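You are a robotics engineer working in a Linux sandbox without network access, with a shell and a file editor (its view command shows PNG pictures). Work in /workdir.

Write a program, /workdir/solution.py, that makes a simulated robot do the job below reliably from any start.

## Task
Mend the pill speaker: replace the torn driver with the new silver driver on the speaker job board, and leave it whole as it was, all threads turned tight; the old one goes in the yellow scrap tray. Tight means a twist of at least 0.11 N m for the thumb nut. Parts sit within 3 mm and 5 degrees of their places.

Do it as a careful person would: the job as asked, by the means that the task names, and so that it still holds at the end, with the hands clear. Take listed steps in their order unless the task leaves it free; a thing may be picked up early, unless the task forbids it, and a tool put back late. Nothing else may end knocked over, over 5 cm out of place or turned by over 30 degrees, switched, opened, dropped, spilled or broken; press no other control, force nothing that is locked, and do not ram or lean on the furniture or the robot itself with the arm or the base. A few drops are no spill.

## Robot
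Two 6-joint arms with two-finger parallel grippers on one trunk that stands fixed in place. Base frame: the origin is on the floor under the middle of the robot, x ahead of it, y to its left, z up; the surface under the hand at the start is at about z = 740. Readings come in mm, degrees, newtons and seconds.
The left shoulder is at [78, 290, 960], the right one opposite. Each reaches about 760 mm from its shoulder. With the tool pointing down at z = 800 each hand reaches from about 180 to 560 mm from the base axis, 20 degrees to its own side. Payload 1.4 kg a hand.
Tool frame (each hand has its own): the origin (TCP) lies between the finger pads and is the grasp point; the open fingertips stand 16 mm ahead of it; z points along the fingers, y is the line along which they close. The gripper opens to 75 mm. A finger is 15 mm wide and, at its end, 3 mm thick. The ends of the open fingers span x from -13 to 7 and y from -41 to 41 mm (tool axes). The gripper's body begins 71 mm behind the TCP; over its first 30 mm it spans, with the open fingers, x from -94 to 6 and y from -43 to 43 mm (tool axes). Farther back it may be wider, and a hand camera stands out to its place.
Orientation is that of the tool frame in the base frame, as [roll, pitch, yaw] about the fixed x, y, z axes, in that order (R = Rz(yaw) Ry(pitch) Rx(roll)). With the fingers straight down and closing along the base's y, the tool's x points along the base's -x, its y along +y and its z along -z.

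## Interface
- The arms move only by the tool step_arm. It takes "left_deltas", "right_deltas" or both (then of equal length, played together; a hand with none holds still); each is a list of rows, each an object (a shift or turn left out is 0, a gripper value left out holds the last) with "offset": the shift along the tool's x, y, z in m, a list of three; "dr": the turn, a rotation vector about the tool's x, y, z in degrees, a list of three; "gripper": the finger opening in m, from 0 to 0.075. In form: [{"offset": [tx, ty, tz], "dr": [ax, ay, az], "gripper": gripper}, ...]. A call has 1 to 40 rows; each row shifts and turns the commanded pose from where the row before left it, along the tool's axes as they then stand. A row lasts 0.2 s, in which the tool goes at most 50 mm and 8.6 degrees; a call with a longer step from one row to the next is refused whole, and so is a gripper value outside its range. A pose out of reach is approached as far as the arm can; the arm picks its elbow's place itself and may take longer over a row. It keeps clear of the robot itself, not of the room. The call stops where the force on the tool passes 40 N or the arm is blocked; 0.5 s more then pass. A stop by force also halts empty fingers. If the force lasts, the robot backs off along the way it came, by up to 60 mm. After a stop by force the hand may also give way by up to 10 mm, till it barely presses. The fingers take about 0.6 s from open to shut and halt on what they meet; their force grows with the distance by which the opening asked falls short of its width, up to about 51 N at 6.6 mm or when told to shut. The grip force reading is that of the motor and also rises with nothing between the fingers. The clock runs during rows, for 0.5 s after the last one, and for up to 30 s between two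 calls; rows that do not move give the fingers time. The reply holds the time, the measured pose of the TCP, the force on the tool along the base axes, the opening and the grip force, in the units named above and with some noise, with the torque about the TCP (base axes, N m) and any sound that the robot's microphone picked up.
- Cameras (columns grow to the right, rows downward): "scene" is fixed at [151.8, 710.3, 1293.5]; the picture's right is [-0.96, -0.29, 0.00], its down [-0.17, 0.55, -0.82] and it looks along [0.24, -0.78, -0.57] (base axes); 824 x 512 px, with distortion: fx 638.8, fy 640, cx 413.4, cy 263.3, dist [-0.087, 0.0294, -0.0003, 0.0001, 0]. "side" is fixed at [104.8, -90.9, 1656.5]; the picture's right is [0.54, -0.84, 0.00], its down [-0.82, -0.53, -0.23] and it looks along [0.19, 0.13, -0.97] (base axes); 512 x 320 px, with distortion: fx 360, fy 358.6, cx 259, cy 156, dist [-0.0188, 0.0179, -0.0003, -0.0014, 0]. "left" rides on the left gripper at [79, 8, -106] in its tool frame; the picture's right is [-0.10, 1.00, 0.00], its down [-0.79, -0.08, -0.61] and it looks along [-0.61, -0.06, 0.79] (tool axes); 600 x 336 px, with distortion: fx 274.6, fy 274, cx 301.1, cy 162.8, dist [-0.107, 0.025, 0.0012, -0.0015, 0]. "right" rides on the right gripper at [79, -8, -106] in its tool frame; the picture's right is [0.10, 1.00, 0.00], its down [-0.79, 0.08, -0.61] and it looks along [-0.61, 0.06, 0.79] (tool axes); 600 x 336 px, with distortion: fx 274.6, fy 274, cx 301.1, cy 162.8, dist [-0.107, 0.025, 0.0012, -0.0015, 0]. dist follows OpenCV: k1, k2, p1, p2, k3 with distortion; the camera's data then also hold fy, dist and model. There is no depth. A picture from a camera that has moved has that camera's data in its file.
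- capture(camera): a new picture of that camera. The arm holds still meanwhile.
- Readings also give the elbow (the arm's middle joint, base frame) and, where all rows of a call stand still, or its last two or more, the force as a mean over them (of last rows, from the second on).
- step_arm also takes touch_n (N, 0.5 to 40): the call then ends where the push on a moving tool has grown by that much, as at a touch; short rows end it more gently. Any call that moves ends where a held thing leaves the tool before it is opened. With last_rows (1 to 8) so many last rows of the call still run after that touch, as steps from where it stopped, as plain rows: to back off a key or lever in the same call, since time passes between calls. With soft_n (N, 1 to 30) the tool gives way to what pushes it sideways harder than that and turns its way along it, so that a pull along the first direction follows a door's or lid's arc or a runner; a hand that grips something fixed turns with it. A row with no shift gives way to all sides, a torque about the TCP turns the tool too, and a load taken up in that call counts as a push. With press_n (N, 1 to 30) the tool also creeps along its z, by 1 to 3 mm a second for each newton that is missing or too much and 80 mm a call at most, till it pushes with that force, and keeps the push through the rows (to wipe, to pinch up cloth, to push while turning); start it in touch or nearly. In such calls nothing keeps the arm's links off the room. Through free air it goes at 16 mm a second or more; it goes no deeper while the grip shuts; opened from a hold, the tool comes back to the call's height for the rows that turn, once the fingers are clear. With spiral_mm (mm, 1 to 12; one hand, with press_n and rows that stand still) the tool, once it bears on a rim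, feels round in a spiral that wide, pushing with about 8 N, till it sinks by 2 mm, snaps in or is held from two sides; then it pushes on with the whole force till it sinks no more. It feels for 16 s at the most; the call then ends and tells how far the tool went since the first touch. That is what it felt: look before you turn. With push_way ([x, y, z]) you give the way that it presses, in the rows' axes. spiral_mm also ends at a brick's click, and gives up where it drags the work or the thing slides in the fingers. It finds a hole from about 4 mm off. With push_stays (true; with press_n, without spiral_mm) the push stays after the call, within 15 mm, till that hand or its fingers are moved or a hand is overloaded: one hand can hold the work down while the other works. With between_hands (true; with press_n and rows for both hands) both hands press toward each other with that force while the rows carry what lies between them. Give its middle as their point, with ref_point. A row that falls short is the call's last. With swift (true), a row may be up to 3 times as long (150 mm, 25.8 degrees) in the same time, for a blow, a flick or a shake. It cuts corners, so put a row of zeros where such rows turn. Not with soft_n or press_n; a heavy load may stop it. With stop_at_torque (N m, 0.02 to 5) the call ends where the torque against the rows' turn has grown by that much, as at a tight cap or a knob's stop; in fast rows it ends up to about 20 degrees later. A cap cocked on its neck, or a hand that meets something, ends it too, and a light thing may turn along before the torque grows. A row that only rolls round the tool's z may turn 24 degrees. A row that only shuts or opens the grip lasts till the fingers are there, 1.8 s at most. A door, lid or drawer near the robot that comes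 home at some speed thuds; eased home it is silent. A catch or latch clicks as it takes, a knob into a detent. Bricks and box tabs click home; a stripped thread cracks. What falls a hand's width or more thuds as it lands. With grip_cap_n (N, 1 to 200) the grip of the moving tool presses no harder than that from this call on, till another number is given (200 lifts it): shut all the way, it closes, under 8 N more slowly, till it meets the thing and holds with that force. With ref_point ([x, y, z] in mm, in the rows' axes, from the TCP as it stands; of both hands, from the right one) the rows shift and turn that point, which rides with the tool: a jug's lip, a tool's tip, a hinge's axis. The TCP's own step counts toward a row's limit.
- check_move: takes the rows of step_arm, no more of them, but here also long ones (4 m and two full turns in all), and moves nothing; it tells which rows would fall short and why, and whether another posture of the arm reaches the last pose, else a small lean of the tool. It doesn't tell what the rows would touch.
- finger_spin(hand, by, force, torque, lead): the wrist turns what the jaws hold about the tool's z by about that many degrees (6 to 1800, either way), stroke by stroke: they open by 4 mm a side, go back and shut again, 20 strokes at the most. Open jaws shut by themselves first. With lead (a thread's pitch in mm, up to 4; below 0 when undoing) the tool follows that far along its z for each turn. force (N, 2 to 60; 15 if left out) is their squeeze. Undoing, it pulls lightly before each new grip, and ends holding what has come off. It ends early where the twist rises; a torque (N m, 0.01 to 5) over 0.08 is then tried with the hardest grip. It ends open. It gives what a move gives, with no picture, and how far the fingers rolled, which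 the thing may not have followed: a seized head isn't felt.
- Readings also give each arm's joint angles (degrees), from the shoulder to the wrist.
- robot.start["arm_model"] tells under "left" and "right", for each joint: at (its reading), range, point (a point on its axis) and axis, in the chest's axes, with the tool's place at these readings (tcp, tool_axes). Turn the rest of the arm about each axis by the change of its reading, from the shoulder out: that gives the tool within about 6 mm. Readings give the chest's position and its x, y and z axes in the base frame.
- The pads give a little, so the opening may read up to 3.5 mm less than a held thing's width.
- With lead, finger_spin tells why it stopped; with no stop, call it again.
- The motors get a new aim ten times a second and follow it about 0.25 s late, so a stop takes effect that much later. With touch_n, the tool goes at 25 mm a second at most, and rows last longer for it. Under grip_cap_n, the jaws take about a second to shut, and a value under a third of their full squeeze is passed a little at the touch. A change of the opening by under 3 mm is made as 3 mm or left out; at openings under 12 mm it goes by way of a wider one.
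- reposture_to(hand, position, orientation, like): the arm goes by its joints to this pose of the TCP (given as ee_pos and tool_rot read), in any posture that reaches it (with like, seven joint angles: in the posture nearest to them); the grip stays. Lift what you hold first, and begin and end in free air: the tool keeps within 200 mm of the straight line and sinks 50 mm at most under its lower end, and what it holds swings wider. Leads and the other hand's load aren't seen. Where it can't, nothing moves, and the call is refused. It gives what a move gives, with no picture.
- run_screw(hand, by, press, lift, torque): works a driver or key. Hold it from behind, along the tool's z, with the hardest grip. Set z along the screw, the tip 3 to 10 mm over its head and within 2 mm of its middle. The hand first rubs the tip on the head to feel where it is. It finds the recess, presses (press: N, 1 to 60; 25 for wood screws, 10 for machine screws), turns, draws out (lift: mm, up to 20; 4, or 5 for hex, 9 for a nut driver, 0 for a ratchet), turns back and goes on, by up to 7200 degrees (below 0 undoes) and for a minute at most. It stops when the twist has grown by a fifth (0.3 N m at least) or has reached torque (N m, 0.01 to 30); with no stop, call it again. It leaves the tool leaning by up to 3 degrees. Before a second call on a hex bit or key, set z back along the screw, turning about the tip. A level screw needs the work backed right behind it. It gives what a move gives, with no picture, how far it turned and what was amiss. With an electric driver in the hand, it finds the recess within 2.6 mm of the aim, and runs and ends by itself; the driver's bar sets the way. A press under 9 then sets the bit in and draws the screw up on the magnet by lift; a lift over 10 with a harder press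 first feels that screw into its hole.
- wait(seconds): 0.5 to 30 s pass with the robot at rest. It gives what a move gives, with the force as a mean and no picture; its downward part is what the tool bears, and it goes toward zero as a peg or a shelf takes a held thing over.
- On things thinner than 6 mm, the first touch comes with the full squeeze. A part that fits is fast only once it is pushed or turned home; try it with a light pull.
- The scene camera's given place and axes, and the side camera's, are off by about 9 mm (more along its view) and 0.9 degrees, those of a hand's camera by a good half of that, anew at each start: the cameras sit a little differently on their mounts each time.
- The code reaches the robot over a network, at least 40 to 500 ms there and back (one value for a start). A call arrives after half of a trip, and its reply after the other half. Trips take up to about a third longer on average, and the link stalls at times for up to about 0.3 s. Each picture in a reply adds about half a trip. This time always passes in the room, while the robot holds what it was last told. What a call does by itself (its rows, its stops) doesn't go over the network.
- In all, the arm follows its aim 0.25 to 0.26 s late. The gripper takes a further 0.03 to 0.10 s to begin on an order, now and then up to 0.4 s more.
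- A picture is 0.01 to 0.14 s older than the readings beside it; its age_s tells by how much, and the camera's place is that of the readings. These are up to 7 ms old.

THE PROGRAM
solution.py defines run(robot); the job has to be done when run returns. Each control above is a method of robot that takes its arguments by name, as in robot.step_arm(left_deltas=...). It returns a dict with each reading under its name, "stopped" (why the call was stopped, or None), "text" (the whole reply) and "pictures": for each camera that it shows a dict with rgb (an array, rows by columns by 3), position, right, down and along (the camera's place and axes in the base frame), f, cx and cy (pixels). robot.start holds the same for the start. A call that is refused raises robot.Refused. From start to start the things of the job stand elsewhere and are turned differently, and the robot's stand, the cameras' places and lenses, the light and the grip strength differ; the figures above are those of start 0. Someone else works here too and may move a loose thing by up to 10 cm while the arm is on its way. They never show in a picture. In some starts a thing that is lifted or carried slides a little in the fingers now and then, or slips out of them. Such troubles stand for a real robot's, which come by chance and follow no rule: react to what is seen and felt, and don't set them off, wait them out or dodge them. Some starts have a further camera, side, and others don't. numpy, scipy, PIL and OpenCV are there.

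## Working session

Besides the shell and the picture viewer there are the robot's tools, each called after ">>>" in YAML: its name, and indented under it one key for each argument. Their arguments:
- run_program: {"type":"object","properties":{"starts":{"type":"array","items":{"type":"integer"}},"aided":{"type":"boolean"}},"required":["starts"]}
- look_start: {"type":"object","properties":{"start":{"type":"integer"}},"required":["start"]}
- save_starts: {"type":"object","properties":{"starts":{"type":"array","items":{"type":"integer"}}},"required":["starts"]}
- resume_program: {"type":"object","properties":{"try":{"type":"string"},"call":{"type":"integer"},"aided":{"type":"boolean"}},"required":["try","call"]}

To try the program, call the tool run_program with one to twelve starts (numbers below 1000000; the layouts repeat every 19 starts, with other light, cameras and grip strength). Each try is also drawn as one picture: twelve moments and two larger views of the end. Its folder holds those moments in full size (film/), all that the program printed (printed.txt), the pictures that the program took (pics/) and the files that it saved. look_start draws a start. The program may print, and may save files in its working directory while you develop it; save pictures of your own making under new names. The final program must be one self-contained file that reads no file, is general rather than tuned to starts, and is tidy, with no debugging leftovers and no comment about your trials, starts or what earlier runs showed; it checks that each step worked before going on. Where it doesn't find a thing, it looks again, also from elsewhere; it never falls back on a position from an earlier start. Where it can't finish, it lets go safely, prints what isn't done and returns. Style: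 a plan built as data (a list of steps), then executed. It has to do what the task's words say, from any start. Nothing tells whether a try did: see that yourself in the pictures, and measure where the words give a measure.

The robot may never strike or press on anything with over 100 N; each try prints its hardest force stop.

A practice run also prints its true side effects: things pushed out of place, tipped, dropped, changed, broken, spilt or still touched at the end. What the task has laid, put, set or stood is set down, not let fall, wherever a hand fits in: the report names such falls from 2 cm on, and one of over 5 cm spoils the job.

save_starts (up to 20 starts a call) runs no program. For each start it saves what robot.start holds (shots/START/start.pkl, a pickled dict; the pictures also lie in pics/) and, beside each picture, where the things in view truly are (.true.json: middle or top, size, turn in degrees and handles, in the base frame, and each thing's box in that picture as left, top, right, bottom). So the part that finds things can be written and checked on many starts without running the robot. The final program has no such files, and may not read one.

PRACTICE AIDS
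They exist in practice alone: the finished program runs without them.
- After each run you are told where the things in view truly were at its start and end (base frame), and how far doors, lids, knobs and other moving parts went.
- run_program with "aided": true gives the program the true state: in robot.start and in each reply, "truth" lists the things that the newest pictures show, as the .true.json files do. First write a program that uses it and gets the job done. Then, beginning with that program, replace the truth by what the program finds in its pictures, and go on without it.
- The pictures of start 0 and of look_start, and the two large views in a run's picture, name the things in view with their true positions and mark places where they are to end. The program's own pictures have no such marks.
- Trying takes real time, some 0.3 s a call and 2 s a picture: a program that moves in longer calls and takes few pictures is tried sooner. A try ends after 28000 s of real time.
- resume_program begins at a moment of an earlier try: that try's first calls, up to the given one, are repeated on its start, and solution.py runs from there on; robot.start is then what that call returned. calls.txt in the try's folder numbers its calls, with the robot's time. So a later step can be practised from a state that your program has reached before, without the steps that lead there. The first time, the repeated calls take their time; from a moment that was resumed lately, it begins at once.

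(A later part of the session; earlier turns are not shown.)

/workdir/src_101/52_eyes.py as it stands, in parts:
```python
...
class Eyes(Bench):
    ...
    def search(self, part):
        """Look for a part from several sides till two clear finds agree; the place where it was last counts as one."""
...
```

>>> run_program:
  starts: [98,99,100,101,102,103,104,105,106,107,108,109]

```text
start 98: the program ran to its end; ended at 1736 s after 818 calls; force stops 0; side effects: none; picture: runs/101_start98/film.png
truly, at the start (base frame, mm): pill speaker housing middle [501.0, 98.0, 776.0], turned -69.0 degrees; silver driver middle [461.0, 424.0, 762.0], turned -14.0 degrees; pill speaker grille middle [501.0, 98.0, 790.0], turned -69.0 degrees; yellow scrap tray top [509.0, -87.0, 753.0], turned 89.0 degrees; parts rest middle [358.0, 151.0, 756.0], turned -91.0 degrees; solder reel middle [331.0, -240.0, 754.0], turned -85.0 degrees; speaker job board middle [453.0, 149.0, 744.0], turned -91.0 degrees; scrap tray middle [509.0, -87.0, 759.0], turned -91.0 degrees; solder reel middle [331.0, -326.0, 754.0], turned -94.0 degrees; flux tin middle [331.0, -410.0, 755.0], turned -90.0 degrees; wooden caddy middle [571.0, -330.0, 762.0], turned -90.0 degrees
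truly, at the end (base frame, mm): pill speaker housing middle [503.0, 95.0, 776.0], turned -69.0 degrees; silver driver middle [486.0, 140.0, 775.0], turned 21.0 degrees; pill speaker grille middle [503.0, 95.0, 790.0], turned -69.0 degrees; torn driver middle [509.0, -87.0, 766.0], turned 119.0 degrees; yellow scrap tray top [509.0, -87.0, 753.0], turned 89.0 degrees; solder reel middle [331.0, -326.0, 754.0], turned -94.0 degrees; solder reel middle [331.0, -240.0, 754.0], turned -85.0 degrees; flux tin middle [331.0, -410.0, 755.0], turned -90.0 degrees; parts rest middle [358.0, 151.0, 756.0], turned -91.0 degrees; speaker job board middle [453.0, 149.0, 744.0], turned -91.0 degrees; wooden caddy middle [571.0, -330.0, 762.0], turned -90.0 degrees; scrap tray middle [509.0, -87.0, 759.0], turned -91.0 degrees
find where the cameras sit on the hands
find the speaker
find the board, the tray and the new driver
bring the speaker within reach of both arms
pull the grille off
unscrew the first thumb nut
unscrew the second thumb nut
take the clamp plate out
take the gasket out
see which driver is torn
put the torn driver into the scrap tray
put the new driver in
put the gasket back
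put the clamp plate back
    trouble: the plate doesn't sit right
    trouble: the plate isn't between the fingers
screw the second thumb nut tight
screw the first thumb nut tight
see that the second thumb nut is still tight
press the grille on
stand the speaker where it was
take the hands clear
the speaker is mended

start 99: the program ran to its end; ended at 1568 s after 755 calls; force stops 0; side effects: none; picture: runs/101_start99/film.png
truly, at the start (base frame, mm): pill speaker housing middle [508.0, 34.0, 776.0], turned -96.0 degrees; silver driver middle [382.0, 114.0, 762.0], turned 41.0 degrees; pill speaker grille middle [508.0, 34.0, 790.0], turned -96.0 degrees; yellow scrap tray top [411.0, -195.0, 753.0], turned -60.0 degrees; parts rest middle [310.0, -5.0, 756.0], turned -91.0 degrees; scrap tray middle [411.0, -195.0, 759.0], turned 120.0 degrees; speaker job board middle [405.0, -7.0, 744.0], turned -91.0 degrees; solder reel middle [281.0, -390.0, 754.0], turned -85.0 degrees; solder reel middle [281.0, -476.0, 754.0], turned -94.0 degrees; speaker leaflet middle [710.0, -66.0, 873.0], turned -96.0 degrees
truly, at the end (base frame, mm): pill speaker housing middle [503.0, 33.0, 776.0], turned -95.0 degrees; silver driver middle [507.0, 81.0, 775.0], turned -95.0 degrees; pill speaker grille middle [503.0, 33.0, 790.0], turned -95.0 degrees; torn driver middle [410.0, -201.0, 766.0], turned 30.0 degrees; yellow scrap tray top [411.0, -195.0, 753.0], turned -60.0 degrees; solder reel middle [281.0, -390.0, 754.0], turned -85.0 degrees; solder reel middle [281.0, -476.0, 754.0], turned -94.0 degrees; scrap tray middle [411.0, -195.0, 759.0], turned 120.0 degrees; flux tin middle [281.0, -560.0, 755.0], turned -90.0 degrees; wooden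 caddy middle [521.0, -480.0, 762.0], turned -90.0 degrees; parts rest middle [310.0, -5.0, 756.0], turned -91.0 degrees; speaker job board middle [405.0, -7.0, 744.0], turned -91.0 degrees
find where the cameras sit on the hands
find the speaker
find the board, the tray and the new driver
bring the speaker within reach of both arms
pull the grille off
unscrew the first thumb nut
unscrew the second thumb nut
take the clamp plate out
take the gasket out
see which driver is torn
put the torn driver into the scrap tray
put the new driver in
put the gasket back
    trouble: the gasket isn't where it was
    trouble: the fingers meet something beside the gasket
put the clamp plate back
screw the second thumb nut tight
screw the first thumb nut tight
see that the second thumb nut is still tight
press the grille on
stand the speaker where it was
take the hands clear
the speaker is mended

start 100: the program ran to its end; ended at 1424 s after 648 calls; force stops 0; side effects: none; picture: runs/101_start100/film.png
truly, at the start (base frame, mm): pill speaker housing middle [450.0, 127.0, 776.0], turned -66.0 degrees; silver driver middle [466.0, 360.0, 762.0], turned 80.0 degrees; pill speaker grille middle [450.0, 127.0, 790.0], turned -66.0 degrees; yellow scrap tray top [420.0, -82.0, 753.0], turned 91.0 degrees; speaker job board middle [356.0, 152.0, 744.0], turned -89.0 degrees; parts rest middle [261.0, 150.0, 756.0], turned -89.0 degrees; scrap tray middle [420.0, -82.0, 759.0], turned -89.0 degrees; solder reel middle [231.0, -240.0, 754.0], turned -85.0 degrees; solder reel middle [231.0, -326.0, 754.0], turned -94.0 degrees; speaker leaflet middle [684.0, 19.0, 873.0], turned -91.0 degrees; wooden caddy middle [471.0, -330.0, 762.0], turned -90.0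 degrees; flux tin middle [231.0, -410.0, 755.0], turned -90.0 degrees
truly, at the end (base frame, mm): pill speaker housing middle [448.0, 127.0, 776.0], turned -65.0 degrees; silver driver middle [428.0, 170.0, 775.0], turned 24.0 degrees; pill speaker grille middle [448.0, 127.0, 790.0], turned -65.0 degrees; torn driver middle [416.0, -86.0, 766.0], turned -148.0 degrees; yellow scrap tray top [421.0, -82.0, 753.0], turned 91.0 degrees; solder reel middle [231.0, -326.0, 754.0], turned -94.0 degrees; flux tin middle [231.0, -410.0, 755.0], turned -90.0 degrees; solder reel middle [231.0, -240.0, 754.0], turned -85.0 degrees; parts rest middle [261.0, 150.0, 756.0], turned -89.0 degrees; speaker job board middle [356.0, 152.0, 744.0], turned -89.0 degrees; wooden caddy middle [471.0, -330.0, 762.0], turned -90.0 degrees; scrap tray middle [421.0, -82.0, 759.0], turned -89.0 degrees
find where the cameras sit on the hands
find the speaker
find the board, the tray and the new driver
bring the speaker within reach of both arms
pull the grille off
unscrew the first thumb nut
unscrew the second thumb nut
take the clamp plate out
take the gasket out
see which driver is torn
put the torn driver into the scrap tray
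put the new driver in
put the gasket back
put the clamp plate back
    trouble: the plate isn't where it was
screw the second thumb nut tight
screw the first thumb nut tight
see that the second thumb nut is still tight
press the grille on
stand the speaker where it was
take the hands clear
the speaker is mended

start 101: the program ran to its end; ended at 2038 s after 1055 calls; force stops 0; side effects: none; picture: runs/101_start101/film.png
truly, at the start (base frame, mm): pill speaker housing middle [521.0, 153.0, 776.0], turned -102.0 degrees; silver driver middle [417.0, 238.0, 762.0], turned -165.0 degrees; pill speaker grille middle [521.0, 153.0, 790.0], turned -102.0 degrees; yellow scrap tray top [521.0, -95.0, 753.0], turned 90.0 degrees; parts rest middle [366.0, 140.0, 756.0], turned -90.0 degrees; speaker job board middle [461.0, 140.0, 744.0], turned -90.0 degrees; solder reel middle [331.0, -240.0, 754.0], turned -85.0 degrees; scrap tray middle [521.0, -95.0, 759.0], turned -90.0 degrees; solder reel middle [331.0, -326.0, 754.0], turned -94.0 degrees; flux tin middle [331.0, -410.0, 755.0], turned -90.0 degrees
truly, at the end (base frame, mm): pill speaker housing middle [484.0, 165.0, 776.0], turned -104.0 degrees; silver driver middle [496.0, 212.0, 775.0], turned 166.0 degrees; pill speaker grille middle [484.0, 161.0, 792.0], turned -105.0 degrees; torn driver middle [519.0, -94.0, 766.0], turned -60.0 degrees; yellow scrap tray top [521.0, -95.0, 753.0], turned 90.0 degrees; solder reel middle [331.0, -326.0, 754.0], turned -94.0 degrees; flux tin middle [331.0, -410.0, 755.0], turned -90.0 degrees; solder reel middle [331.0, -240.0, 754.0], turned -85.0 degrees; parts rest middle [366.0, 140.0, 756.0], turned -90.0 degrees; speaker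 job board middle [461.0, 140.0, 744.0], turned -90.0 degrees; wooden caddy middle [571.0, -330.0, 762.0], turned -90.0 degrees; scrap tray middle [521.0, -95.0, 759.0], turned -90.0 degrees
find where the cameras sit on the hands
find the speaker
find the board, the tray and the new driver
bring the speaker within reach of both arms
pull the grille off
unscrew the first thumb nut
unscrew the second thumb nut
take the clamp plate out
take the gasket out
see which driver is torn
put the torn driver into the scrap tray
put the new driver in
put the gasket back
put the clamp plate back
screw the second thumb nut tight
screw the first thumb nut tight
see that the second thumb nut is still tight
press the grille on
    trouble: the grille doesn't go home
    trouble: the grille doesn't go home
    trouble: the grille doesn't go home
    trouble: the grille doesn't go home
    trouble: the grille doesn't go home
    trouble: the grille doesn't go home
not done: press the grille on; stand the speaker where it was; take the hands clear

start 102: the program ran to its end; ended at 1337 s after 581 calls; force stops 0; side effects: none; picture: runs/101_start102/film.png
truly, at the start (base frame, mm): pill speaker housing middle [375.0, 89.0, 776.0], turned -95.0 degrees; silver driver middle [279.0, 300.0, 762.0], turned -154.0 degrees; pill speaker grille middle [375.0, 89.0, 790.0], turned -95.0 degrees; yellow scrap tray top [298.0, -128.0, 753.0], turned 173.0 degrees; scrap tray middle [298.0, -128.0, 759.0], turned -7.0 degrees; parts rest middle [217.0, 50.0, 756.0], turned -90.0 degrees; speaker job board middle [312.0, 50.0, 744.0], turned -90.0 degrees; solder reel middle [181.0, -340.0, 754.0], turned -85.0 degrees; speaker leaflet middle [611.0, 50.0, 873.0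], turned -84.0 degrees; solder reel middle [181.0, -426.0, 754.0], turned -94.0 degrees
truly, at the end (base frame, mm): pill speaker housing middle [372.0, 91.0, 776.0], turned -96.0 degrees; silver driver middle [377.0, 138.0, 775.0], turned 174.0 degrees; pill speaker grille middle [372.0, 91.0, 790.0], turned -96.0 degrees; torn driver middle [303.0, -129.0, 766.0], turned 23.0 degrees; yellow scrap tray top [298.0, -128.0, 753.0], turned 173.0 degrees; solder reel middle [181.0, -340.0, 754.0], turned -85.0 degrees; solder reel middle [181.0, -426.0, 754.0], turned -94.0 degrees; wooden caddy middle [421.0, -430.0, 762.0], turned -90.0 degrees; scrap tray middle [298.0, -128.0, 759.0], turned -7.0 degrees; flux tin middle [181.0, -510.0, 755.0], turned -90.0 degrees; parts rest middle [217.0, 50.0, 756.0], turned -90.0 degrees; speaker job board middle [312.0, 50.0, 744.0], turned -90.0 degrees; blue cloth middle [597.0, 384.0, 762.0], its own corners [[616.0, 322.0, 741.0], [536.0, 292.0, 758.0], [568.0, 447.0, 741.0], [738.0, 339.0, 760.0]], 19% lying open
find where the cameras sit on the hands
find the speaker
find the board, the tray and the new driver
bring the speaker within reach of both arms
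pull the grille off
unscrew the first thumb nut
unscrew the second thumb nut
take the clamp plate out
take the gasket out
see which driver is torn
put the torn driver into the scrap tray
put the new driver in
put the gasket back
put the clamp plate back
screw the second thumb nut tight
screw the first thumb nut tight
see that the second thumb nut is still tight
press the grille on
stand the speaker where it was
take the hands clear
the speaker is mended

start 103: the program ran to its end; ended at 1239 s after 615 calls; force stops 0; side effects: none; picture: runs/101_start103/film.png
truly, at the start (base frame, mm): pill speaker housing middle [415.0, 34.0, 776.0], turned -79.0 degrees; silver driver middle [354.0, 247.0, 762.0], turned 63.0 degrees; pill speaker grille middle [415.0, 34.0, 790.0], turned -79.0 degrees; yellow scrap tray top [250.0, -116.0, 753.0], turned 54.0 degrees; scrap tray middle [250.0, -116.0, 759.0], turned -126.0 degrees; speaker job board middle [312.0, -7.0, 744.0], turned -89.0 degrees; parts rest middle [217.0, -8.0, 756.0], turned -89.0 degrees; speaker leaflet middle [613.0, -61.0, 873.0], turned -95.0 degrees; solder reel middle [181.0, -390.0, 754.0], turned -85.0 degrees; blue cloth middle [597.0, 334.0, 762.0], its own corners [[616.0, 272.0, 741.0], [536.0, 241.0, 758.0], [568.0, 397.0, 741.0], [738.0, 289.0, 760.0]], 19% lying open; solder reel middle [181.0, -476.0, 754.0], turned -94.0 degrees; wooden caddy middle [421.0, -480.0, 762.0], turned -90.0 degrees
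truly, at the end (base frame, mm): pill speaker housing middle [415.0, 36.0, 776.0], turned -79.0 degrees; silver driver middle [406.0, 83.0, 775.0], turned -79.0 degrees; pill speaker grille middle [415.0, 36.0, 790.0], turned -79.0 degrees; torn driver middle [256.0, -119.0, 766.0], turned 144.0 degrees; yellow scrap tray top [251.0, -116.0, 753.0], turned 54.0 degrees; solder reel middle [181.0, -390.0, 754.0], turned -85.0 degrees; solder reel middle [181.0, -476.0, 754.0], turned -94.0 degrees; scrap tray middle [251.0, -116.0, 759.0], turned -126.0 degrees; wooden caddy middle [421.0, -480.0, 762.0], turned -90.0 degrees; flux tin middle [181.0, -560.0, 755.0], turned -90.0 degrees; parts rest middle [217.0, -8.0, 756.0], turned -89.0 degrees; speaker job board middle [312.0, -7.0, 744.0], turned -89.0 degrees; blue cloth middle [597.0, 334.0, 762.0], its own corners [[616.0, 272.0, 741.0], [536.0, 241.0, 758.0], [568.0, 397.0, 741.0], [738.0, 289.0, 760.0]], 19% lying open; speaker leaflet middle [613.0, -61.0, 873.0], turned -95.0 degrees
find where the cameras sit on the hands
find the speaker
find the board, the tray and the new driver
bring the speaker within reach of both arms
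pull the grille off
unscrew the first thumb nut
unscrew the second thumb nut
take the clamp plate out
take the gasket out
see which driver is torn
put the torn driver into the scrap tray
put the new driver in
put the gasket back
put the clamp plate back
screw the second thumb nut tight
screw the first thumb nut tight
see that the second thumb nut is still tight
press the grille on
stand the speaker where it was
take the hands clear
the speaker is mended

start 104: the program ran to its end; ended at 1381 s after 644 calls; force stops 0; side effects: none; picture: runs/101_start104/film.png
truly, at the start (base frame, mm): pill speaker housing middle [418.0, 62.0, 776.0], turned -98.0 degrees; silver driver middle [407.0, 256.0, 762.0], turned 23.0 degrees; pill speaker grille middle [418.0, 62.0, 790.0], turned -98.0 degrees; yellow scrap tray top [266.0, -34.0, 753.0], turned 62.0 degrees; scrap tray middle [266.0, -34.0, 759.0], turned -118.0 degrees; parts rest middle [213.0, 102.0, 756.0], turned -92.0 degrees; speaker job board middle [308.0, 98.0, 744.0], turned -92.0 degrees; speaker leaflet middle [629.0, 17.0, 873.0], turned -91.0 degrees; wooden caddy middle [421.0, -380.0, 762.0], turned -90.0 degrees; solder reel middle [181.0, -376.0, 754.0], turned -94.0 degrees
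truly, at the end (base frame, mm): pill speaker housing middle [413.0, 64.0, 776.0], turned -97.0 degrees; silver driver middle [420.0, 112.0, 775.0], turned -97.0 degrees; pill speaker grille middle [413.0, 64.0, 790.0], turned -97.0 degrees; torn driver middle [270.0, -34.0, 766.0], turned -58.0 degrees; yellow scrap tray top [266.0, -34.0, 753.0], turned 62.0 degrees; solder reel middle [181.0, -290.0, 754.0], turned -85.0 degrees; solder reel middle [181.0, -376.0, 754.0], turned -94.0 degrees; flux tin middle [181.0, -460.0, 755.0], turned -90.0 degrees; wooden caddy middle [421.0, -380.0, 762.0], turned -90.0 degrees; parts rest middle [213.0, 102.0, 756.0], turned -92.0 degrees; speaker job board middle [308.0, 98.0, 744.0], turned -92.0 degrees; scrap tray middle [266.0, -34.0, 759.0], turned -118.0 degrees; blue cloth middle [597.0, 434.0, 762.0], its own corners [[616.0, 372.0, 741.0], [536.0, 341.0, 758.0], [568.0, 497.0, 741.0], [738.0, 389.0, 760.0]], 19% lying open
find where the cameras sit on the hands
find the speaker
find the board, the tray and the new driver
bring the speaker within reach of both arms
pull the grille off
unscrew the first thumb nut
unscrew the second thumb nut
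take the clamp plate out
take the gasket out
see which driver is torn
put the torn driver into the scrap tray
put the new driver in
put the gasket back
put the clamp plate back
screw the second thumb nut tight
screw the first thumb nut tight
    trouble: the first nut isn't where it was
see that the second thumb nut is still tight
press the grille on
stand the speaker where it was
take the hands clear
the speaker is mended

start 105: the program ran to its end; ended at 1332 s after 617 calls; force stops 0; side effects: none; picture: runs/101_start105/film.png
truly, at the start (base frame, mm): pill speaker housing middle [416.0, 349.0, 776.0], turned -94.0 degrees; silver driver middle [577.0, 414.0, 762.0], turned -157.0 degrees; pill speaker grille middle [416.0, 349.0, 790.0], turned -94.0 degrees; yellow scrap tray top [558.0, 112.0, 753.0], turned -45.0 degrees; parts rest middle [369.0, 158.0, 756.0], turned -89.0 degrees; speaker job board middle [464.0, 159.0, 744.0], turned -89.0 degrees; solder reel middle [331.0, -240.0, 754.0], turned -85.0 degrees; scrap tray middle [558.0, 112.0, 759.0], turned 135.0 degrees; solder reel middle [331.0, -326.0, 754.0], turned -94.0 degrees
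truly, at the end (base frame, mm): pill speaker housing middle [417.0, 352.0, 776.0], turned -93.0 degrees; silver driver middle [421.0, 400.0, 775.0], turned -4.0 degrees; pill speaker grille middle [417.0, 352.0, 790.0], turned -94.0 degrees; torn driver middle [556.0, 107.0, 766.0], turned 45.0 degrees; yellow scrap tray top [558.0, 112.0, 753.0], turned -45.0 degrees; solder reel middle [331.0, -326.0, 754.0], turned -94.0 degrees; flux tin middle [331.0, -410.0, 755.0], turned -90.0 degrees; solder reel middle [331.0, -240.0, 754.0], turned -85.0 degrees; parts rest middle [369.0, 158.0, 756.0], turned -89.0 degrees; speaker job board middle [464.0, 159.0, 744.0], turned -89.0 degrees; wooden caddy middle [571.0, -330.0, 762.0], turned -90.0 degrees; scrap tray middle [558.0, 112.0, 759.0], turned 135.0 degrees
find where the cameras sit on the hands
find the speaker
find the board, the tray and the new driver
bring the speaker within reach of both arms
pull the grille off
unscrew the first thumb nut
unscrew the second thumb nut
take the clamp plate out
take the gasket out
see which driver is torn
put the torn driver into the scrap tray
put the new driver in
put the gasket back
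put the clamp plate back
screw the second thumb nut tight
screw the first thumb nut tight
see that the second thumb nut is still tight
press the grille on
stand the speaker where it was
take the hands clear
the speaker is mended

start 106: the program ran to its end; ended at 1341 s after 645 calls; force stops 0; side effects: none; picture: runs/101_start106/film.png
truly, at the start (base frame, mm): pill speaker housing middle [402.0, 87.0, 776.0], turned -79.0 degrees; silver driver middle [422.0, 287.0, 762.0], turned -58.0 degrees; pill speaker grille middle [402.0, 87.0, 790.0], turned -79.0 degrees; yellow scrap tray top [433.0, -106.0, 753.0], turned 95.0 degrees; scrap tray middle [433.0, -106.0, 759.0], turned -85.0 degrees; parts rest middle [267.0, 54.0, 756.0], turned -89.0 degrees; speaker job board middle [362.0, 55.0, 744.0], turned -89.0 degrees; solder reel middle [231.0, -340.0, 754.0], turned -85.0 degrees; speaker leaflet middle [657.0, 33.0, 873.0], turned -89.0 degrees; solder reel middle [231.0, -426.0, 754.0], turned -94.0 degrees; wooden caddy middle [471.0, -430.0, 762.0], turned -90.0 degrees
truly, at the end (base frame, mm): pill speaker housing middle [402.0, 87.0, 776.0], turned -78.0 degrees; silver driver middle [393.0, 134.0, 775.0], turned -79.0 degrees; pill speaker grille middle [402.0, 87.0, 790.0], turned -78.0 degrees; torn driver middle [432.0, -108.0, 766.0], turned 94.0 degrees; yellow scrap tray top [434.0, -106.0, 753.0], turned 95.0 degrees; solder reel middle [231.0, -340.0, 754.0], turned -85.0 degrees; solder reel middle [231.0, -426.0, 754.0], turned -94.0 degrees; flux tin middle [231.0, -510.0, 755.0], turned -90.0 degrees; wooden caddy middle [471.0, -430.0, 762.0], turned -90.0 degrees; parts rest middle [267.0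, 54.0, 756.0], turned -89.0 degrees; scrap tray middle [434.0, -106.0, 759.0], turned -85.0 degrees; speaker job board middle [362.0, 55.0, 744.0], turned -89.0 degrees; blue cloth middle [647.0, 384.0, 762.0], its own corners [[666.0, 322.0, 741.0], [586.0, 291.0, 758.0], [618.0, 447.0, 741.0], [788.0, 339.0, 760.0]], 19% lying open
find where the cameras sit on the hands
find the speaker
find the board, the tray and the new driver
bring the speaker within reach of both arms
pull the grille off
unscrew the first thumb nut
unscrew the second thumb nut
take the clamp plate out
take the gasket out
see which driver is torn
put the torn driver into the scrap tray
put the new driver in
put the gasket back
put the clamp plate back
screw the second thumb nut tight
screw the first thumb nut tight
see that the second thumb nut is still tight
press the grille on
stand the speaker where it was
take the hands clear
the speaker is mended

start 107: the program ran to its end; ended at 1379 s after 592 calls; force stops 0; side effects: none; picture: runs/101_start107/film.png
truly, at the start (base frame, mm): pill speaker housing middle [467.0, 119.0, 776.0], turned -84.0 degrees; silver driver middle [528.0, 341.0, 762.0], turned 135.0 degrees; pill speaker grille middle [467.0, 119.0, 790.0], turned -84.0 degrees; yellow scrap tray top [366.0, -2.0, 753.0], turned -88.0 degrees; parts rest middle [307.0, 147.0, 756.0], turned -87.0 degrees; scrap tray middle [366.0, -2.0, 759.0], turned 92.0 degrees; speaker job board middle [402.0, 151.0, 744.0], turned -87.0 degrees; solder reel middle [281.0, -240.0, 754.0], turned -85.0 degrees; solder reel middle [281.0, -326.0, 754.0], turned -94.0 degrees; flux tin middle [281.0, -410.0, 755.0], turned -90.0 degrees; speaker leaflet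 middle [714.0, 136.0, 873.0], turned -90.0 degrees; wooden caddy middle [521.0, -330.0, 762.0], turned -90.0 degrees
truly, at the end (base frame, mm): pill speaker housing middle [463.0, 117.0, 776.0], turned -84.0 degrees; pill speaker grille middle [463.0, 117.0, 790.0], turned -84.0 degrees; torn driver middle [366.0, -8.0, 766.0], turned -88.0 degrees; yellow scrap tray top [366.0, -2.0, 753.0], turned -88.0 degrees; solder reel middle [281.0, -326.0, 754.0], turned -94.0 degrees; solder reel middle [281.0, -240.0, 754.0], turned -85.0 degrees; flux tin middle [281.0, -410.0, 755.0], turned -90.0 degrees; parts rest middle [308.0, 147.0, 756.0], turned -87.0 degrees; speaker job board middle [403.0, 151.0, 744.0], turned -87.0 degrees; wooden caddy middle [521.0, -330.0, 762.0], turned -90.0 degrees; scrap tray middle [366.0, -2.0, 759.0], turned 92.0 degrees
find where the cameras sit on the hands
find the speaker
find the board, the tray and the new driver
bring the speaker within reach of both arms
pull the grille off
unscrew the first thumb nut
unscrew the second thumb nut
take the clamp plate out
take the gasket out
see which driver is torn
put the torn driver into the scrap tray
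put the new driver in
put the gasket back
put the clamp plate back
screw the second thumb nut tight
screw the first thumb nut tight
see that the second thumb nut is still tight
press the grille on
stand the speaker where it was
take the hands clear
the speaker is mended

start 108: the program ran to its end; ended at 1230 s after 578 calls; force stops 0; side effects: none; picture: runs/101_start108/film.png
truly, at the start (base frame, mm): pill speaker housing middle [408.0, 74.0, 776.0], turned -95.0 degrees; silver driver middle [418.0, 285.0, 762.0], turned 111.0 degrees; pill speaker grille middle [408.0, 74.0, 790.0], turned -95.0 degrees; yellow scrap tray top [287.0, -31.0, 753.0], turned -94.0 degrees; scrap tray middle [287.0, -31.0, 759.0], turned 86.0 degrees; speaker job board middle [309.0, 88.0, 744.0], turned -91.0 degrees; parts rest middle [214.0, 90.0, 756.0], turned -91.0 degrees; wooden caddy middle [421.0, -380.0, 762.0], turned -90.0 degrees; solder reel middle [181.0, -376.0, 754.0], turned -94.0 degrees; speaker leaflet middle [628.0, 59.0, 873.0], turned -90.0 degrees; flux tin middle [181.0, -460.0, 755.0], turned -90.0 degrees
truly, at the end (base frame, mm): pill speaker housing middle [398.0, 75.0, 776.0], turned -105.0 degrees; silver driver middle [411.0, 122.0, 775.0], turned -104.0 degrees; pill speaker grille middle [398.0, 75.0, 790.0], turned -104.0 degrees; torn driver middle [289.0, -35.0, 766.0], turned 146.0 degrees; yellow scrap tray top [287.0, -31.0, 753.0], turned -94.0 degrees; solder reel middle [181.0, -290.0, 754.0], turned -85.0 degrees; solder reel middle [181.0, -376.0, 754.0], turned -94.0 degrees; flux tin middle [181.0, -460.0, 755.0], turned -90.0 degrees; wooden caddy middle [421.0, -380.0, 762.0], turned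 -90.0 degrees; parts rest middle [214.0, 90.0, 756.0], turned -91.0 degrees; speaker job board middle [309.0, 88.0, 744.0], turned -91.0 degrees; scrap tray middle [287.0, -31.0, 759.0], turned 86.0 degrees; blue cloth middle [597.0, 434.0, 762.0], its own corners [[616.0, 372.0, 741.0], [536.0, 341.0, 758.0], [568.0, 497.0, 741.0], [738.0, 389.0, 760.0]], 19% lying open
find where the cameras sit on the hands
find the speaker
find the board, the tray and the new driver
bring the speaker within reach of both arms
pull the grille off
unscrew the first thumb nut
unscrew the second thumb nut
take the clamp plate out
take the gasket out
see which driver is torn
put the torn driver into the scrap tray
put the new driver in
put the gasket back
put the clamp plate back
screw the second thumb nut tight
screw the first thumb nut tight
see that the second thumb nut is still tight
press the grille on
stand the speaker where it was
take the hands clear
the speaker is mended

start 109: the program ran to its end; ended at 912 s after 509 calls; force stops 0; side effects: none; picture: runs/101_start109/film.png
truly, at the start (base frame, mm): pill speaker housing middle [473.0, 199.0, 776.0], turned -93.0 degrees; silver driver middle [344.0, 269.0, 762.0], turned 108.0 degrees; pill speaker grille middle [473.0, 199.0, 790.0], turned -93.0 degrees; yellow scrap tray top [364.0, -78.0, 753.0], turned -40.0 degrees; parts rest middle [250.0, 56.0, 756.0], turned -90.0 degrees; scrap tray middle [364.0, -78.0, 759.0], turned 140.0 degrees; speaker job board middle [345.0, 57.0, 744.0], turned -90.0 degrees; solder reel middle [231.0, -340.0, 754.0], turned -85.0 degrees; speaker leaflet middle [649.0, -20.0, 873.0], turned -84.0 degrees; blue cloth middle [647.0, 384.0, 762.0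], its own corners [[666.0, 322.0, 741.0], [586.0, 292.0, 758.0], [618.0, 447.0, 741.0], [788.0, 339.0, 760.0]], 19% lying open
truly, at the end (base frame, mm): pill speaker housing middle [383.0, 126.0, 776.0], turned -104.0 degrees; silver driver middle [344.0, 269.0, 762.0], turned 108.0 degrees; pill speaker grille middle [383.0, 126.0, 790.0], turned -104.0 degrees; yellow scrap tray top [364.0, -78.0, 753.0], turned -40.0 degrees; solder reel middle [231.0, -340.0, 754.0], turned -85.0 degrees; solder reel middle [231.0, -426.0, 754.0], turned -94.0 degrees; flux tin middle [231.0, -510.0, 755.0], turned -90.0 degrees; wooden caddy middle [471.0, -430.0, 762.0], turned -90.0 degrees; scrap tray middle [364.0, -78.0, 759.0], turned 140.0 degrees; parts rest middle [250.0, 56.0, 756.0], turned -90.0 degrees; speaker job board middle [345.0, 57.0, 744.0], turned -90.0 degrees; blue cloth middle [647.0, 384.0, 762.0], its own corners [[666.0, 322.0, 741.0], [586.0, 292.0, 758.0], [618.0, 447.0, 741.0], [788.0, 339.0, 760.0]], 19% lying open
find where the cameras sit on the hands
find the speaker
find the board, the tray and the new driver
bring the speaker within reach of both arms
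pull the grille off
    trouble: the grille doesn't come off
    trouble: the arms stopped in row 6 (right hand): the arm was blocked
    trouble: the grille doesn't come off
    trouble: the grille doesn't come off
    trouble: the arms stopped in row 6 (right hand): the arm was blocked
    trouble: the grille doesn't come off
not done: pull the grille off; unscrew the first thumb nut; unscrew the second thumb nut; take the clamp plate out; take the gasket out; see which driver is torn; put the torn driver into the scrap tray; put the new driver in; put the gasket back; put the clamp plate back; screw the second thumb nut tight; screw the first thumb nut tight; see that the second thumb nut is still tight; press the grille on; stand the speaker where it was; take the hands clear
```

```bash
cd /workdir; ls runs/101_start109 runs/101_start109/film; ls runs/101_start109/pics | grep png | tr '\n' ' ' | cut -c1-1500; echo; sed -n 130,200p runs/101_start109/calls.txt | tr '\n' ';' | cut -c1-3000; echo; grep -n "push\|stance" runs/096_start90/log.txt | cut -c1-260 | head -20; grep -c "push" runs/096_start*/log.txt runs/087_start*/log.txt | tr '\n' ' '
```

```text
runs/101_start109:
calls.txt
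film
film.png
pics
printed.txt
solution.py

runs/101_start109/film:
00_0s.png
01_28s.png
02_68s.png
03_99s.png
04_159s.png
05_229s.png
06_298s.png
07_411s.png
08_512s.png
09_631s.png
10_866s.png
11_912s.png
000_left.png 000_right.png 000_scene.png 000_side.png 002_left.png 005_left.png 007_left.png 009_left.png 013_right.png 016_right.png 018_right.png 020_right.png 024_left.png 026_left.png 029_left.png 031_left.png 034_left.png 036_left.png 039_left.png 041_left.png 044_left.png 046_left.png 049_left.png 051_left.png 054_left.png 057_left.png 060_left.png 062_left.png 065_left.png 067_left.png 069_left.png 072_left.png 075_left.png 080_left.png 083_left.png 087_left.png 094_left.png 096_left.png 098_left.png 101_left.png 103_left.png 105_left.png 109_right.png 111_right.png 114_right.png 116_right.png 118_right.png 121_right.png 123_right.png 125_right.png 128_right.png 131_left.png 134_left.png 136_left.png 138_left.png 141_left.png 143_left.png 145_left.png 147_left.png 149_left.png 152_left.png 155_right.png 157_right.png 159_right.png 161_right.png 164_right.png 167_left.png 212_left.png 214_left.png 217_left.png 219_left.png 221_left.png 223_left.png 225_left.png 228_right.png 230_right.png 233_right.png 235_right.png 237_right.png 240_left.png 282_left.png 284_left.png 286_left.png 288_left.png 291_left.png 293_left.png 295_left.png 298_right.png 300_right.png 302_right.png 304_right.png 306_right.png 310_left.png 352_left.png 354_left.png 356_left.png 358_left.png 360_left.png 362_left.png 365_left.png 368_right.png 370_right.png 372_right.png 374_right.png 376_right.png 379_left.png 422_left.png 424_left.png 427_left.png 429_left.png 431_left.png 433_left.png 435_left.

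130 272.1 s step_arm;131 272.3 s capture;132 274.6 s step_arm;133 274.8 s capture;134 277.0 s step_arm;135 277.1 s capture;136 280.9 s step_arm;137 281.1 s capture;138 291.5 s step_arm;139 294.4 s step_arm;140 294.5 s capture;141 297.6 s step_arm;142 297.7 s check_move;143 297.9 s check_move;144 298.0 s check_move;145 298.2 s check_move;146 298.3 s check_move;147 298.5 s check_move;148 298.6 s check_move;149 298.8 s check_move;150 298.9 s check_move;151 299.1 s check_move;152 299.3 s check_move;153 299.4 s check_move;154 304.9 s step_arm;155 307.2 s step_arm;156 309.6 s step_arm;157 314.9 s step_arm;158 317.2 s step_arm;159 319.2 s step_arm;160 320.8 s step_arm;161 322.4 s step_arm;162 324.2 s step_arm;163 326.1 s step_arm;164 327.9 s step_arm;165 329.8 s step_arm;166 331.6 s step_arm;167 333.5 s step_arm;168 335.3 s step_arm;169 337.2 s step_arm;170 339.0 s step_arm;171 340.9 s step_arm;172 343.1 s step_arm;173 344.0 s reposture_to;174 345.0 s step_arm;175 345.9 s reposture_to;176 346.9 s step_arm;177 350.0 s step_arm;178 352.0 s step_arm;179 357.3 s step_arm;180 362.6 s step_arm;181 362.8 s capture;182 366.4 s step_arm;183 366.6 s capture;184 369.2 s step_arm;185 369.4 s capture;186 371.6 s step_arm;187 371.7 s capture;188 374.1 s step_arm;189 374.2 s capture;190 376.3 s step_arm;191 376.5 s capture;192 380.2 s step_arm;193 380.4 s capture;194 383.9 s step_arm;195 385.6 s step_arm;196 385.7 s capture;197 387.9 s step_arm;198 388.0 s capture;199 390.4 s step_arm;200 390.7 s capture;

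58:      stance -47.0 0.04
59:      c166 push l F[  0.1   0.3 -16. ] at [ 0.1  3.4 -1.9  0.4  0.2  0.2] w57.8 r F[-0.1 -0.3  8. ] at [ 1.8  0.2  1.9  0.3 -0.4 -0.2] w57.4
60:      c167 push l F[  0.1   0.4 -19. ] at [-0.4  2.9 -2.3  0.5  0.3  0. ] w57.8 r F[-0.1 -0.4 11. ] at [ 2.5  0.5  2.9  0.4 -0.5 -0.2] w57.4
61:      c168 push l F[  0.1   0.5 -22. ] at [-1.1  3.5 -2.8  0.6  0.4  0.2] w57.8 r F[-0.1 -0.5 14. ] at [ 3.2  0.7  3.7  0.5 -0.6 -0.3] w57.4
63:      c169 push l F[  0.2   0.7 -25. ] at [-2.5  4.1 -4.2  0.6  0.6  0.1] w57.8 r F[-0.2 -0.7 17. ] at [ 4.7  1.1  5.8  0.7 -0.9 -0.4] w57.4
64:      c170 push l F[-0. -0. -3.] at [ 0.8  0.9  0.4  0.  -0.  -0. ] w57.8 r F[0. 0. 3.] at [ 0.9  0.1 -8.   0.1 -0.2 -0.1] w57.0
runs/096_start86/log.txt:4 runs/096_start87/log.txt:7 runs/096_start88/log.txt:6 runs/096_start89/log.txt:11 runs/096_start90/log.txt:5 runs/096_start91/log.txt:6 runs/096_start92/log.txt:7 runs/096_start93/log.txt:7 runs/096_start94/log.txt:6 runs/096_start95/log.txt:7 runs/096_start96/log.txt:4 runs/096_start97/log.txt:7 runs/087_start74/log.txt:8 runs/087_start75/log.txt:8 runs/087_start76/log.txt:17 runs/087_start77/log.txt:7 runs/087_start78/log.txt:9 runs/087_start79/log.txt:3 runs/087_start80/log.txt:4 runs/087_start81/log.txt:6 runs/087_start82/log.txt:7 runs/087_start83/log.txt:10 runs/087_start84/log.txt:6 runs/087_start85/log.txt:5 
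```

View /workdir/runs/101_start109/film.png

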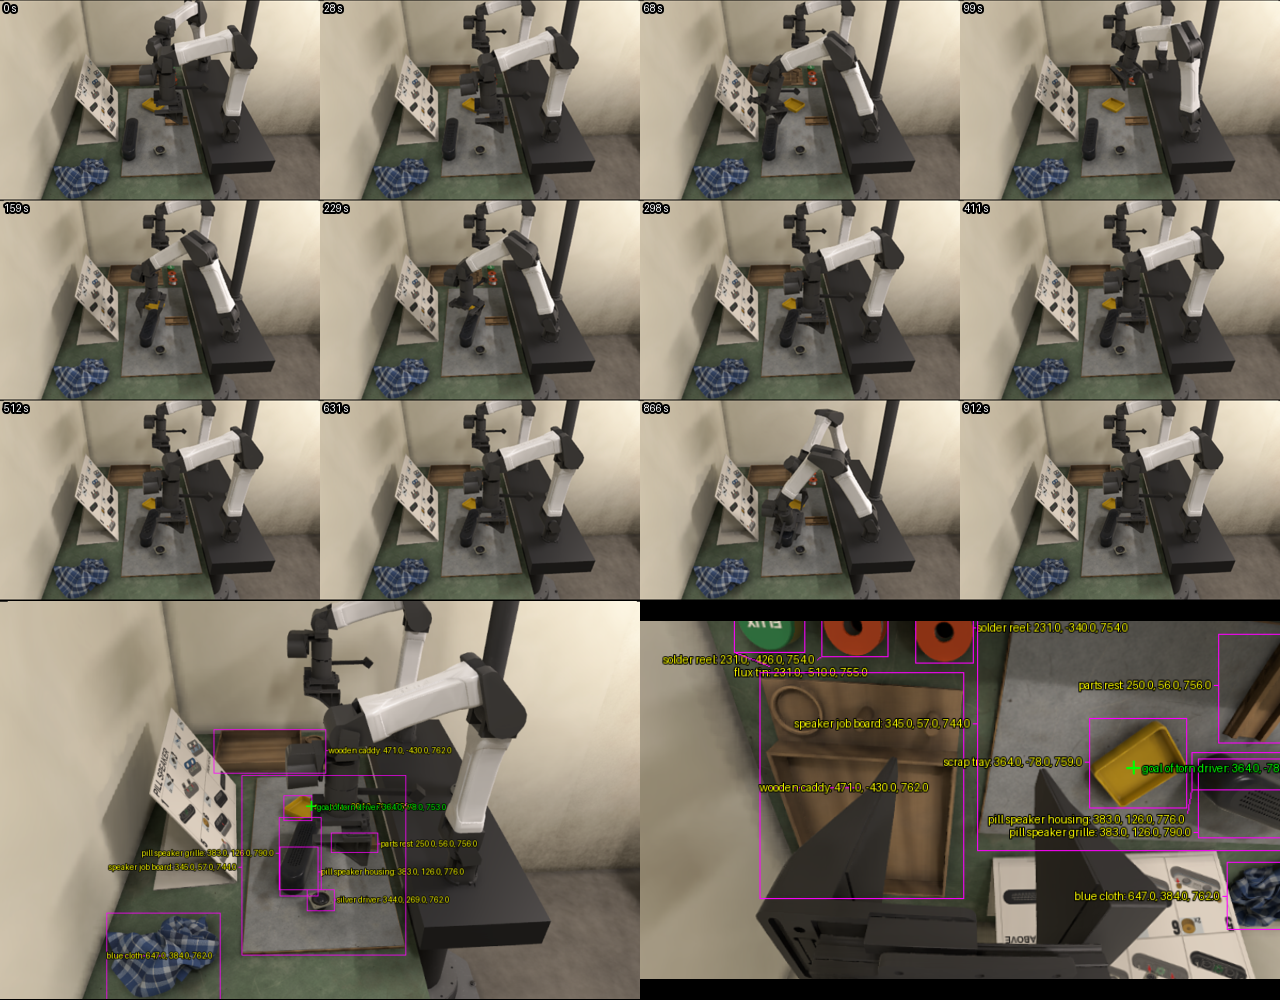

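```bash
cd /workdir && python - <<'EOF'
import glob,re
rows=[]
for f in sorted(glob.glob('runs/0[6-9]*/log.txt')):
    L=open(f).read().split('\n')
    if not any(l.startswith('==== s00') for l in L): continue
    st=None; out=[]; last=None
    for i,l in enumerate(L):
        if 'stance' in l and l.strip().startswith('stance'): out.append('S'+l.split('stance')[1].replace('.0 ','/'))
        m=re.search(r'push (\w) F\[(.*?)\] at \[(.*?)\] w(\S+) (\w) F\[(.*?)\] at \[(.*?)\]',l)
        if m:
            fz=float(m[6].split()[-1]); z=float(m[7].split()[2])
            if fz<4 and last: out.append('%s%d(%.0f)'%last); last=None
            elif fz>4: last=(m[5],fz,z)
        if 'TROUBLE' in l and 'grille' in l: out.append('T:'+l.split('TROUBLE')[1].split('@')[0].strip()[:28])
    rows.append('%s L%d %s'%(f.split('/')[1].replace('start',''),int(f.split('start')[1].split('/')[0])%19,' '.join(out)))
print('\n'.join(r[:150] for r in rows[-62:]))
EOF
```

```text
067_19 L0 S -41/0.16 r11(1) r26(12)
067_20 L1 S -38/0.28 r20(9)
067_21 L2 S -38/0.04 r20(26)
067_22 L3 S -41/0.28 r23(12)
067_23 L4 S -38/0.04 l26(4)
067_24 L5 S -38/0.04 l20(6)
067_29 L10 S -38/0.16 l14(3) l20(6)
067_30 L11 S -38/0.16 r14(4) r17(6)
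067_32 L13 S -38/0.28 r14(3) r29(32)
067_33 L14 S -38/0.16 r23(41)
067_35 L16 S -38/0.04 l23(9)
067_36 L17 S -47/0.4 r26(8)
075_38 L0 S -47/0.04 r20(39)
075_39 L1 S -38/0.28 r17(6)
075_42 L4 S -44/0.28 r14(3) r23(10)
075_44 L6 S -38/0.16 r17(6) r20(8)
075_45 L7 S -44/0.28 r14(3) r26(34)
075_46 L8 S -38/0.28 r23(6)
075_47 L9 S -41/0.28 r20(4) r29(11)
075_49 L11 S -38/0.28 r20(5)
075_50 L12 T:the right camera doesn't fin T:the right camera doesn't fin T:the right camera doesn't fin T:the right camera doesn't fin T:the right cam
075_53 L15 S -38/0.16 r17(9)
075_54 L16 T:the right camera doesn't fin T:the right camera doesn't fin T:the right camera doesn't fin T:the right camera doesn't fin T:the right cam
075_56 L18 S -38/0.04 l17(4)
081_57 L0 S -47/0.04 r20(42)
081_58 L1 S -41/0.16 r14(4)
081_59 L2 S -38/0.04 l14(2) l32(35)
081_60 L3 S -41/0.28 r17(7)
081_62 L5 S -38/0.04 l29(33)
081_63 L6 S -41/0.04 r14(5)
081_65 L8 S -41/0.16 l14(2)
081_66 L9 S -47/0.16 r23(43)
081_67 L10 S -38/0.04 l14(2)
081_69 L12 S -38/0.04 l20(5)
081_70 L13 S -41/0.28 r29(6)
081_73 L16 S -38/0.04 r14(5) T:the grille isn't where it wa
087_74 L17 S -44/0.28 r26(42)
087_75 L18 S -38/0.04 l17(2) l23(5)
087_76 L0 S -47/0.04 r11(3) T:the arms stopped in row 6 (r S -47/0.04 r23(49)
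087_77 L1 S -38/0.04 r23(40)
087_78 L2 S -38/0.04 l14(2) l26(8)
087_79 L3 S -38/0.28 r11(4)
087_80 L4 S -38/0.04 l14(0)
087_81 L5 S -38/0.04 l20(4)
087_82 L6 S -38/0.16 r23(38)
087_83 L7 S -38/0.04 l11(0) l29(32)
087_84 L8 S -38/0.04 l20(22) T:the grille doesn't go home T:the grille doesn't go home T:the grille doesn't go home T:the grille doesn't go home T:the
087_85 L9 S -38/0.28 r17(7)
096_86 L10 S -38/0.04 l14(3)
096_87 L11 S -38/0.16 r23(36)
096_88 L12 S -38/0.04 l20(5)
096_89 L13 S -44/0.28 l17(2) l32(15)
096_90 L14 S -47/0.04 r17(6)
096_91 L15 S -38/0.04 l14(2) l17(4)
096_92 L16 S -38/0.16 r23(36)
096_93 L17 S -38/0.16 l17(1) l20(4)
096_94 L18 S -38/0.04 l20(6)
096_95 L0 S -47/0.04 r23(43)
096_96 L1 S -38/0.28 r14(4)
096_97 L2 S -38/0.04 l17(2) l20(5)
```

```bash
cd /workdir && ls runs/101_start101/pics | grep png | tr '\n' ' ' | sed 's/.png//g; s/_left/l/g; s/_right/r/g' | cut -c700-1500; echo; awk '$1>=545 && $1<=640 {printf "%s:%s:%s ", $1, $2, substr($4,1,3)}' runs/101_start101/calls.txt; ls runs/101_start101/film
```

```text
370r 373r 377r 383r 386l 389l 392l 395l 402l 408l 410l 413l 416l 419l 428l 442l 444l 446l 449l 452l 457l 467l 469l 472l 475l 478l 485l 490l 493l 496l 499l 502l 506l 509l 512l 515l 519l 524l 532l 534l 537l 540l 543l 552l 556l 559l 562l 565l 568l 572l 575l 578l 581l 585l 589l 591l 600l 602l 604l 609l 614l 616l 625l 627l 631l 634l 637l 642l 654l 664l 674l 685l 695l 709r 712l 714l 716l 718l 720l 722l 726r 728r 730r 732r 734r 737l 747l 757l 767l 778l 792r 795l 797l 799l 801l 803l 805l 808r 810r 812r 814r 816r 819l 830l 840l 850l 860l 875r 878l 880l 882l 884l 886l 888l 891r 893r 895r 897r 899r 902l 912l 922l 933l 943l 957r 960l 962l 964l 966l 968l 970l 973r 975r 977r 979r 981r 985l 995l 

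545:1205.3:cap 546:1208.0:ste 547:1208.1:cap 548:1212.7:ste 549:1212.8:cap 550:1214.7:ste 551:1216.5:ste 552:1217.8:ste 553:1219.0:ste 554:1219.2:cap 555:1220.9:ste 556:1222.2:ste 557:1223.9:ste 558:1225.2:ste 559:1225.3:cap 560:1226.9:ste 561:1227.0:cap 562:1228.5:ste 563:1229.6:ste 564:1231.2:ste 565:1232.7:ste 566:1233.9:ste 567:1234.7:rep 568:1236.0:ste 569:1239.6:ste 570:1239.8:cap 571:1243.0:ste 572:1243.2:cap 573:1245.6:ste 574:1247.8:ste 575:1250.1:ste 576:1250.2:cap 577:1252.4:ste 578:1253.9:ste 579:1254.1:cap 580:1256.3:ste 581:1260.3:ste 582:1260.5:cap 583:1263.0:ste 584:1265.3:ste 585:1267.5:ste 586:1267.6:cap 587:1270.8:ste 588:1272.1:ste 589:1273.7:ste 590:1275.5:ste 591:1277.1:ste 592:1278.8:ste 593:1280.4:ste 594:1282.2:ste 595:1284.1:ste 596:1285.3:ste 597:1289.8:ste 598:1289.9:cap 599:1291.9:ste 600:1293.9:ste 601:1295.5:ste 602:1297.2:ste 603:1298.8:ste 604:1300.5:ste 605:1302.1:ste 606:1303.9:ste 607:1305.8:ste 608:1305.9:cap 609:1308.5:ste 610:1310.7:ste 611:1312.4:ste 612:1314.0:ste 613:1315.7:ste 614:1317.3:ste 615:1318.9:ste 616:1320.8:ste 617:1322.6:ste 618:1322.8:cap 619:1324.8:ste 620:1326.8:ste 621:1328.5:ste 622:1330.1:ste 623:1331.7:ste 624:1333.3:ste 625:1335.0:ste 626:1336.8:ste 627:1338.7:ste 628:1338.8:cap 629:1340.8:ste 630:1342.9:ste 631:1344.5:ste 632:1346.2:ste 633:1347.8:ste 634:1349.5:ste 635:1351.1:ste 636:1353.0:ste 637:1354.9:ste 638:1355.0:cap 639:1357.0:ste 640:1359.3:ste 00_0s.png
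01_51s.png
02_131s.png
03_194s.png
04_313s.png
05_484s.png
06_740s.png
07_971s.png
08_1199s.png
09_1403s.png
10_1727s.png
11_2038s.png
```

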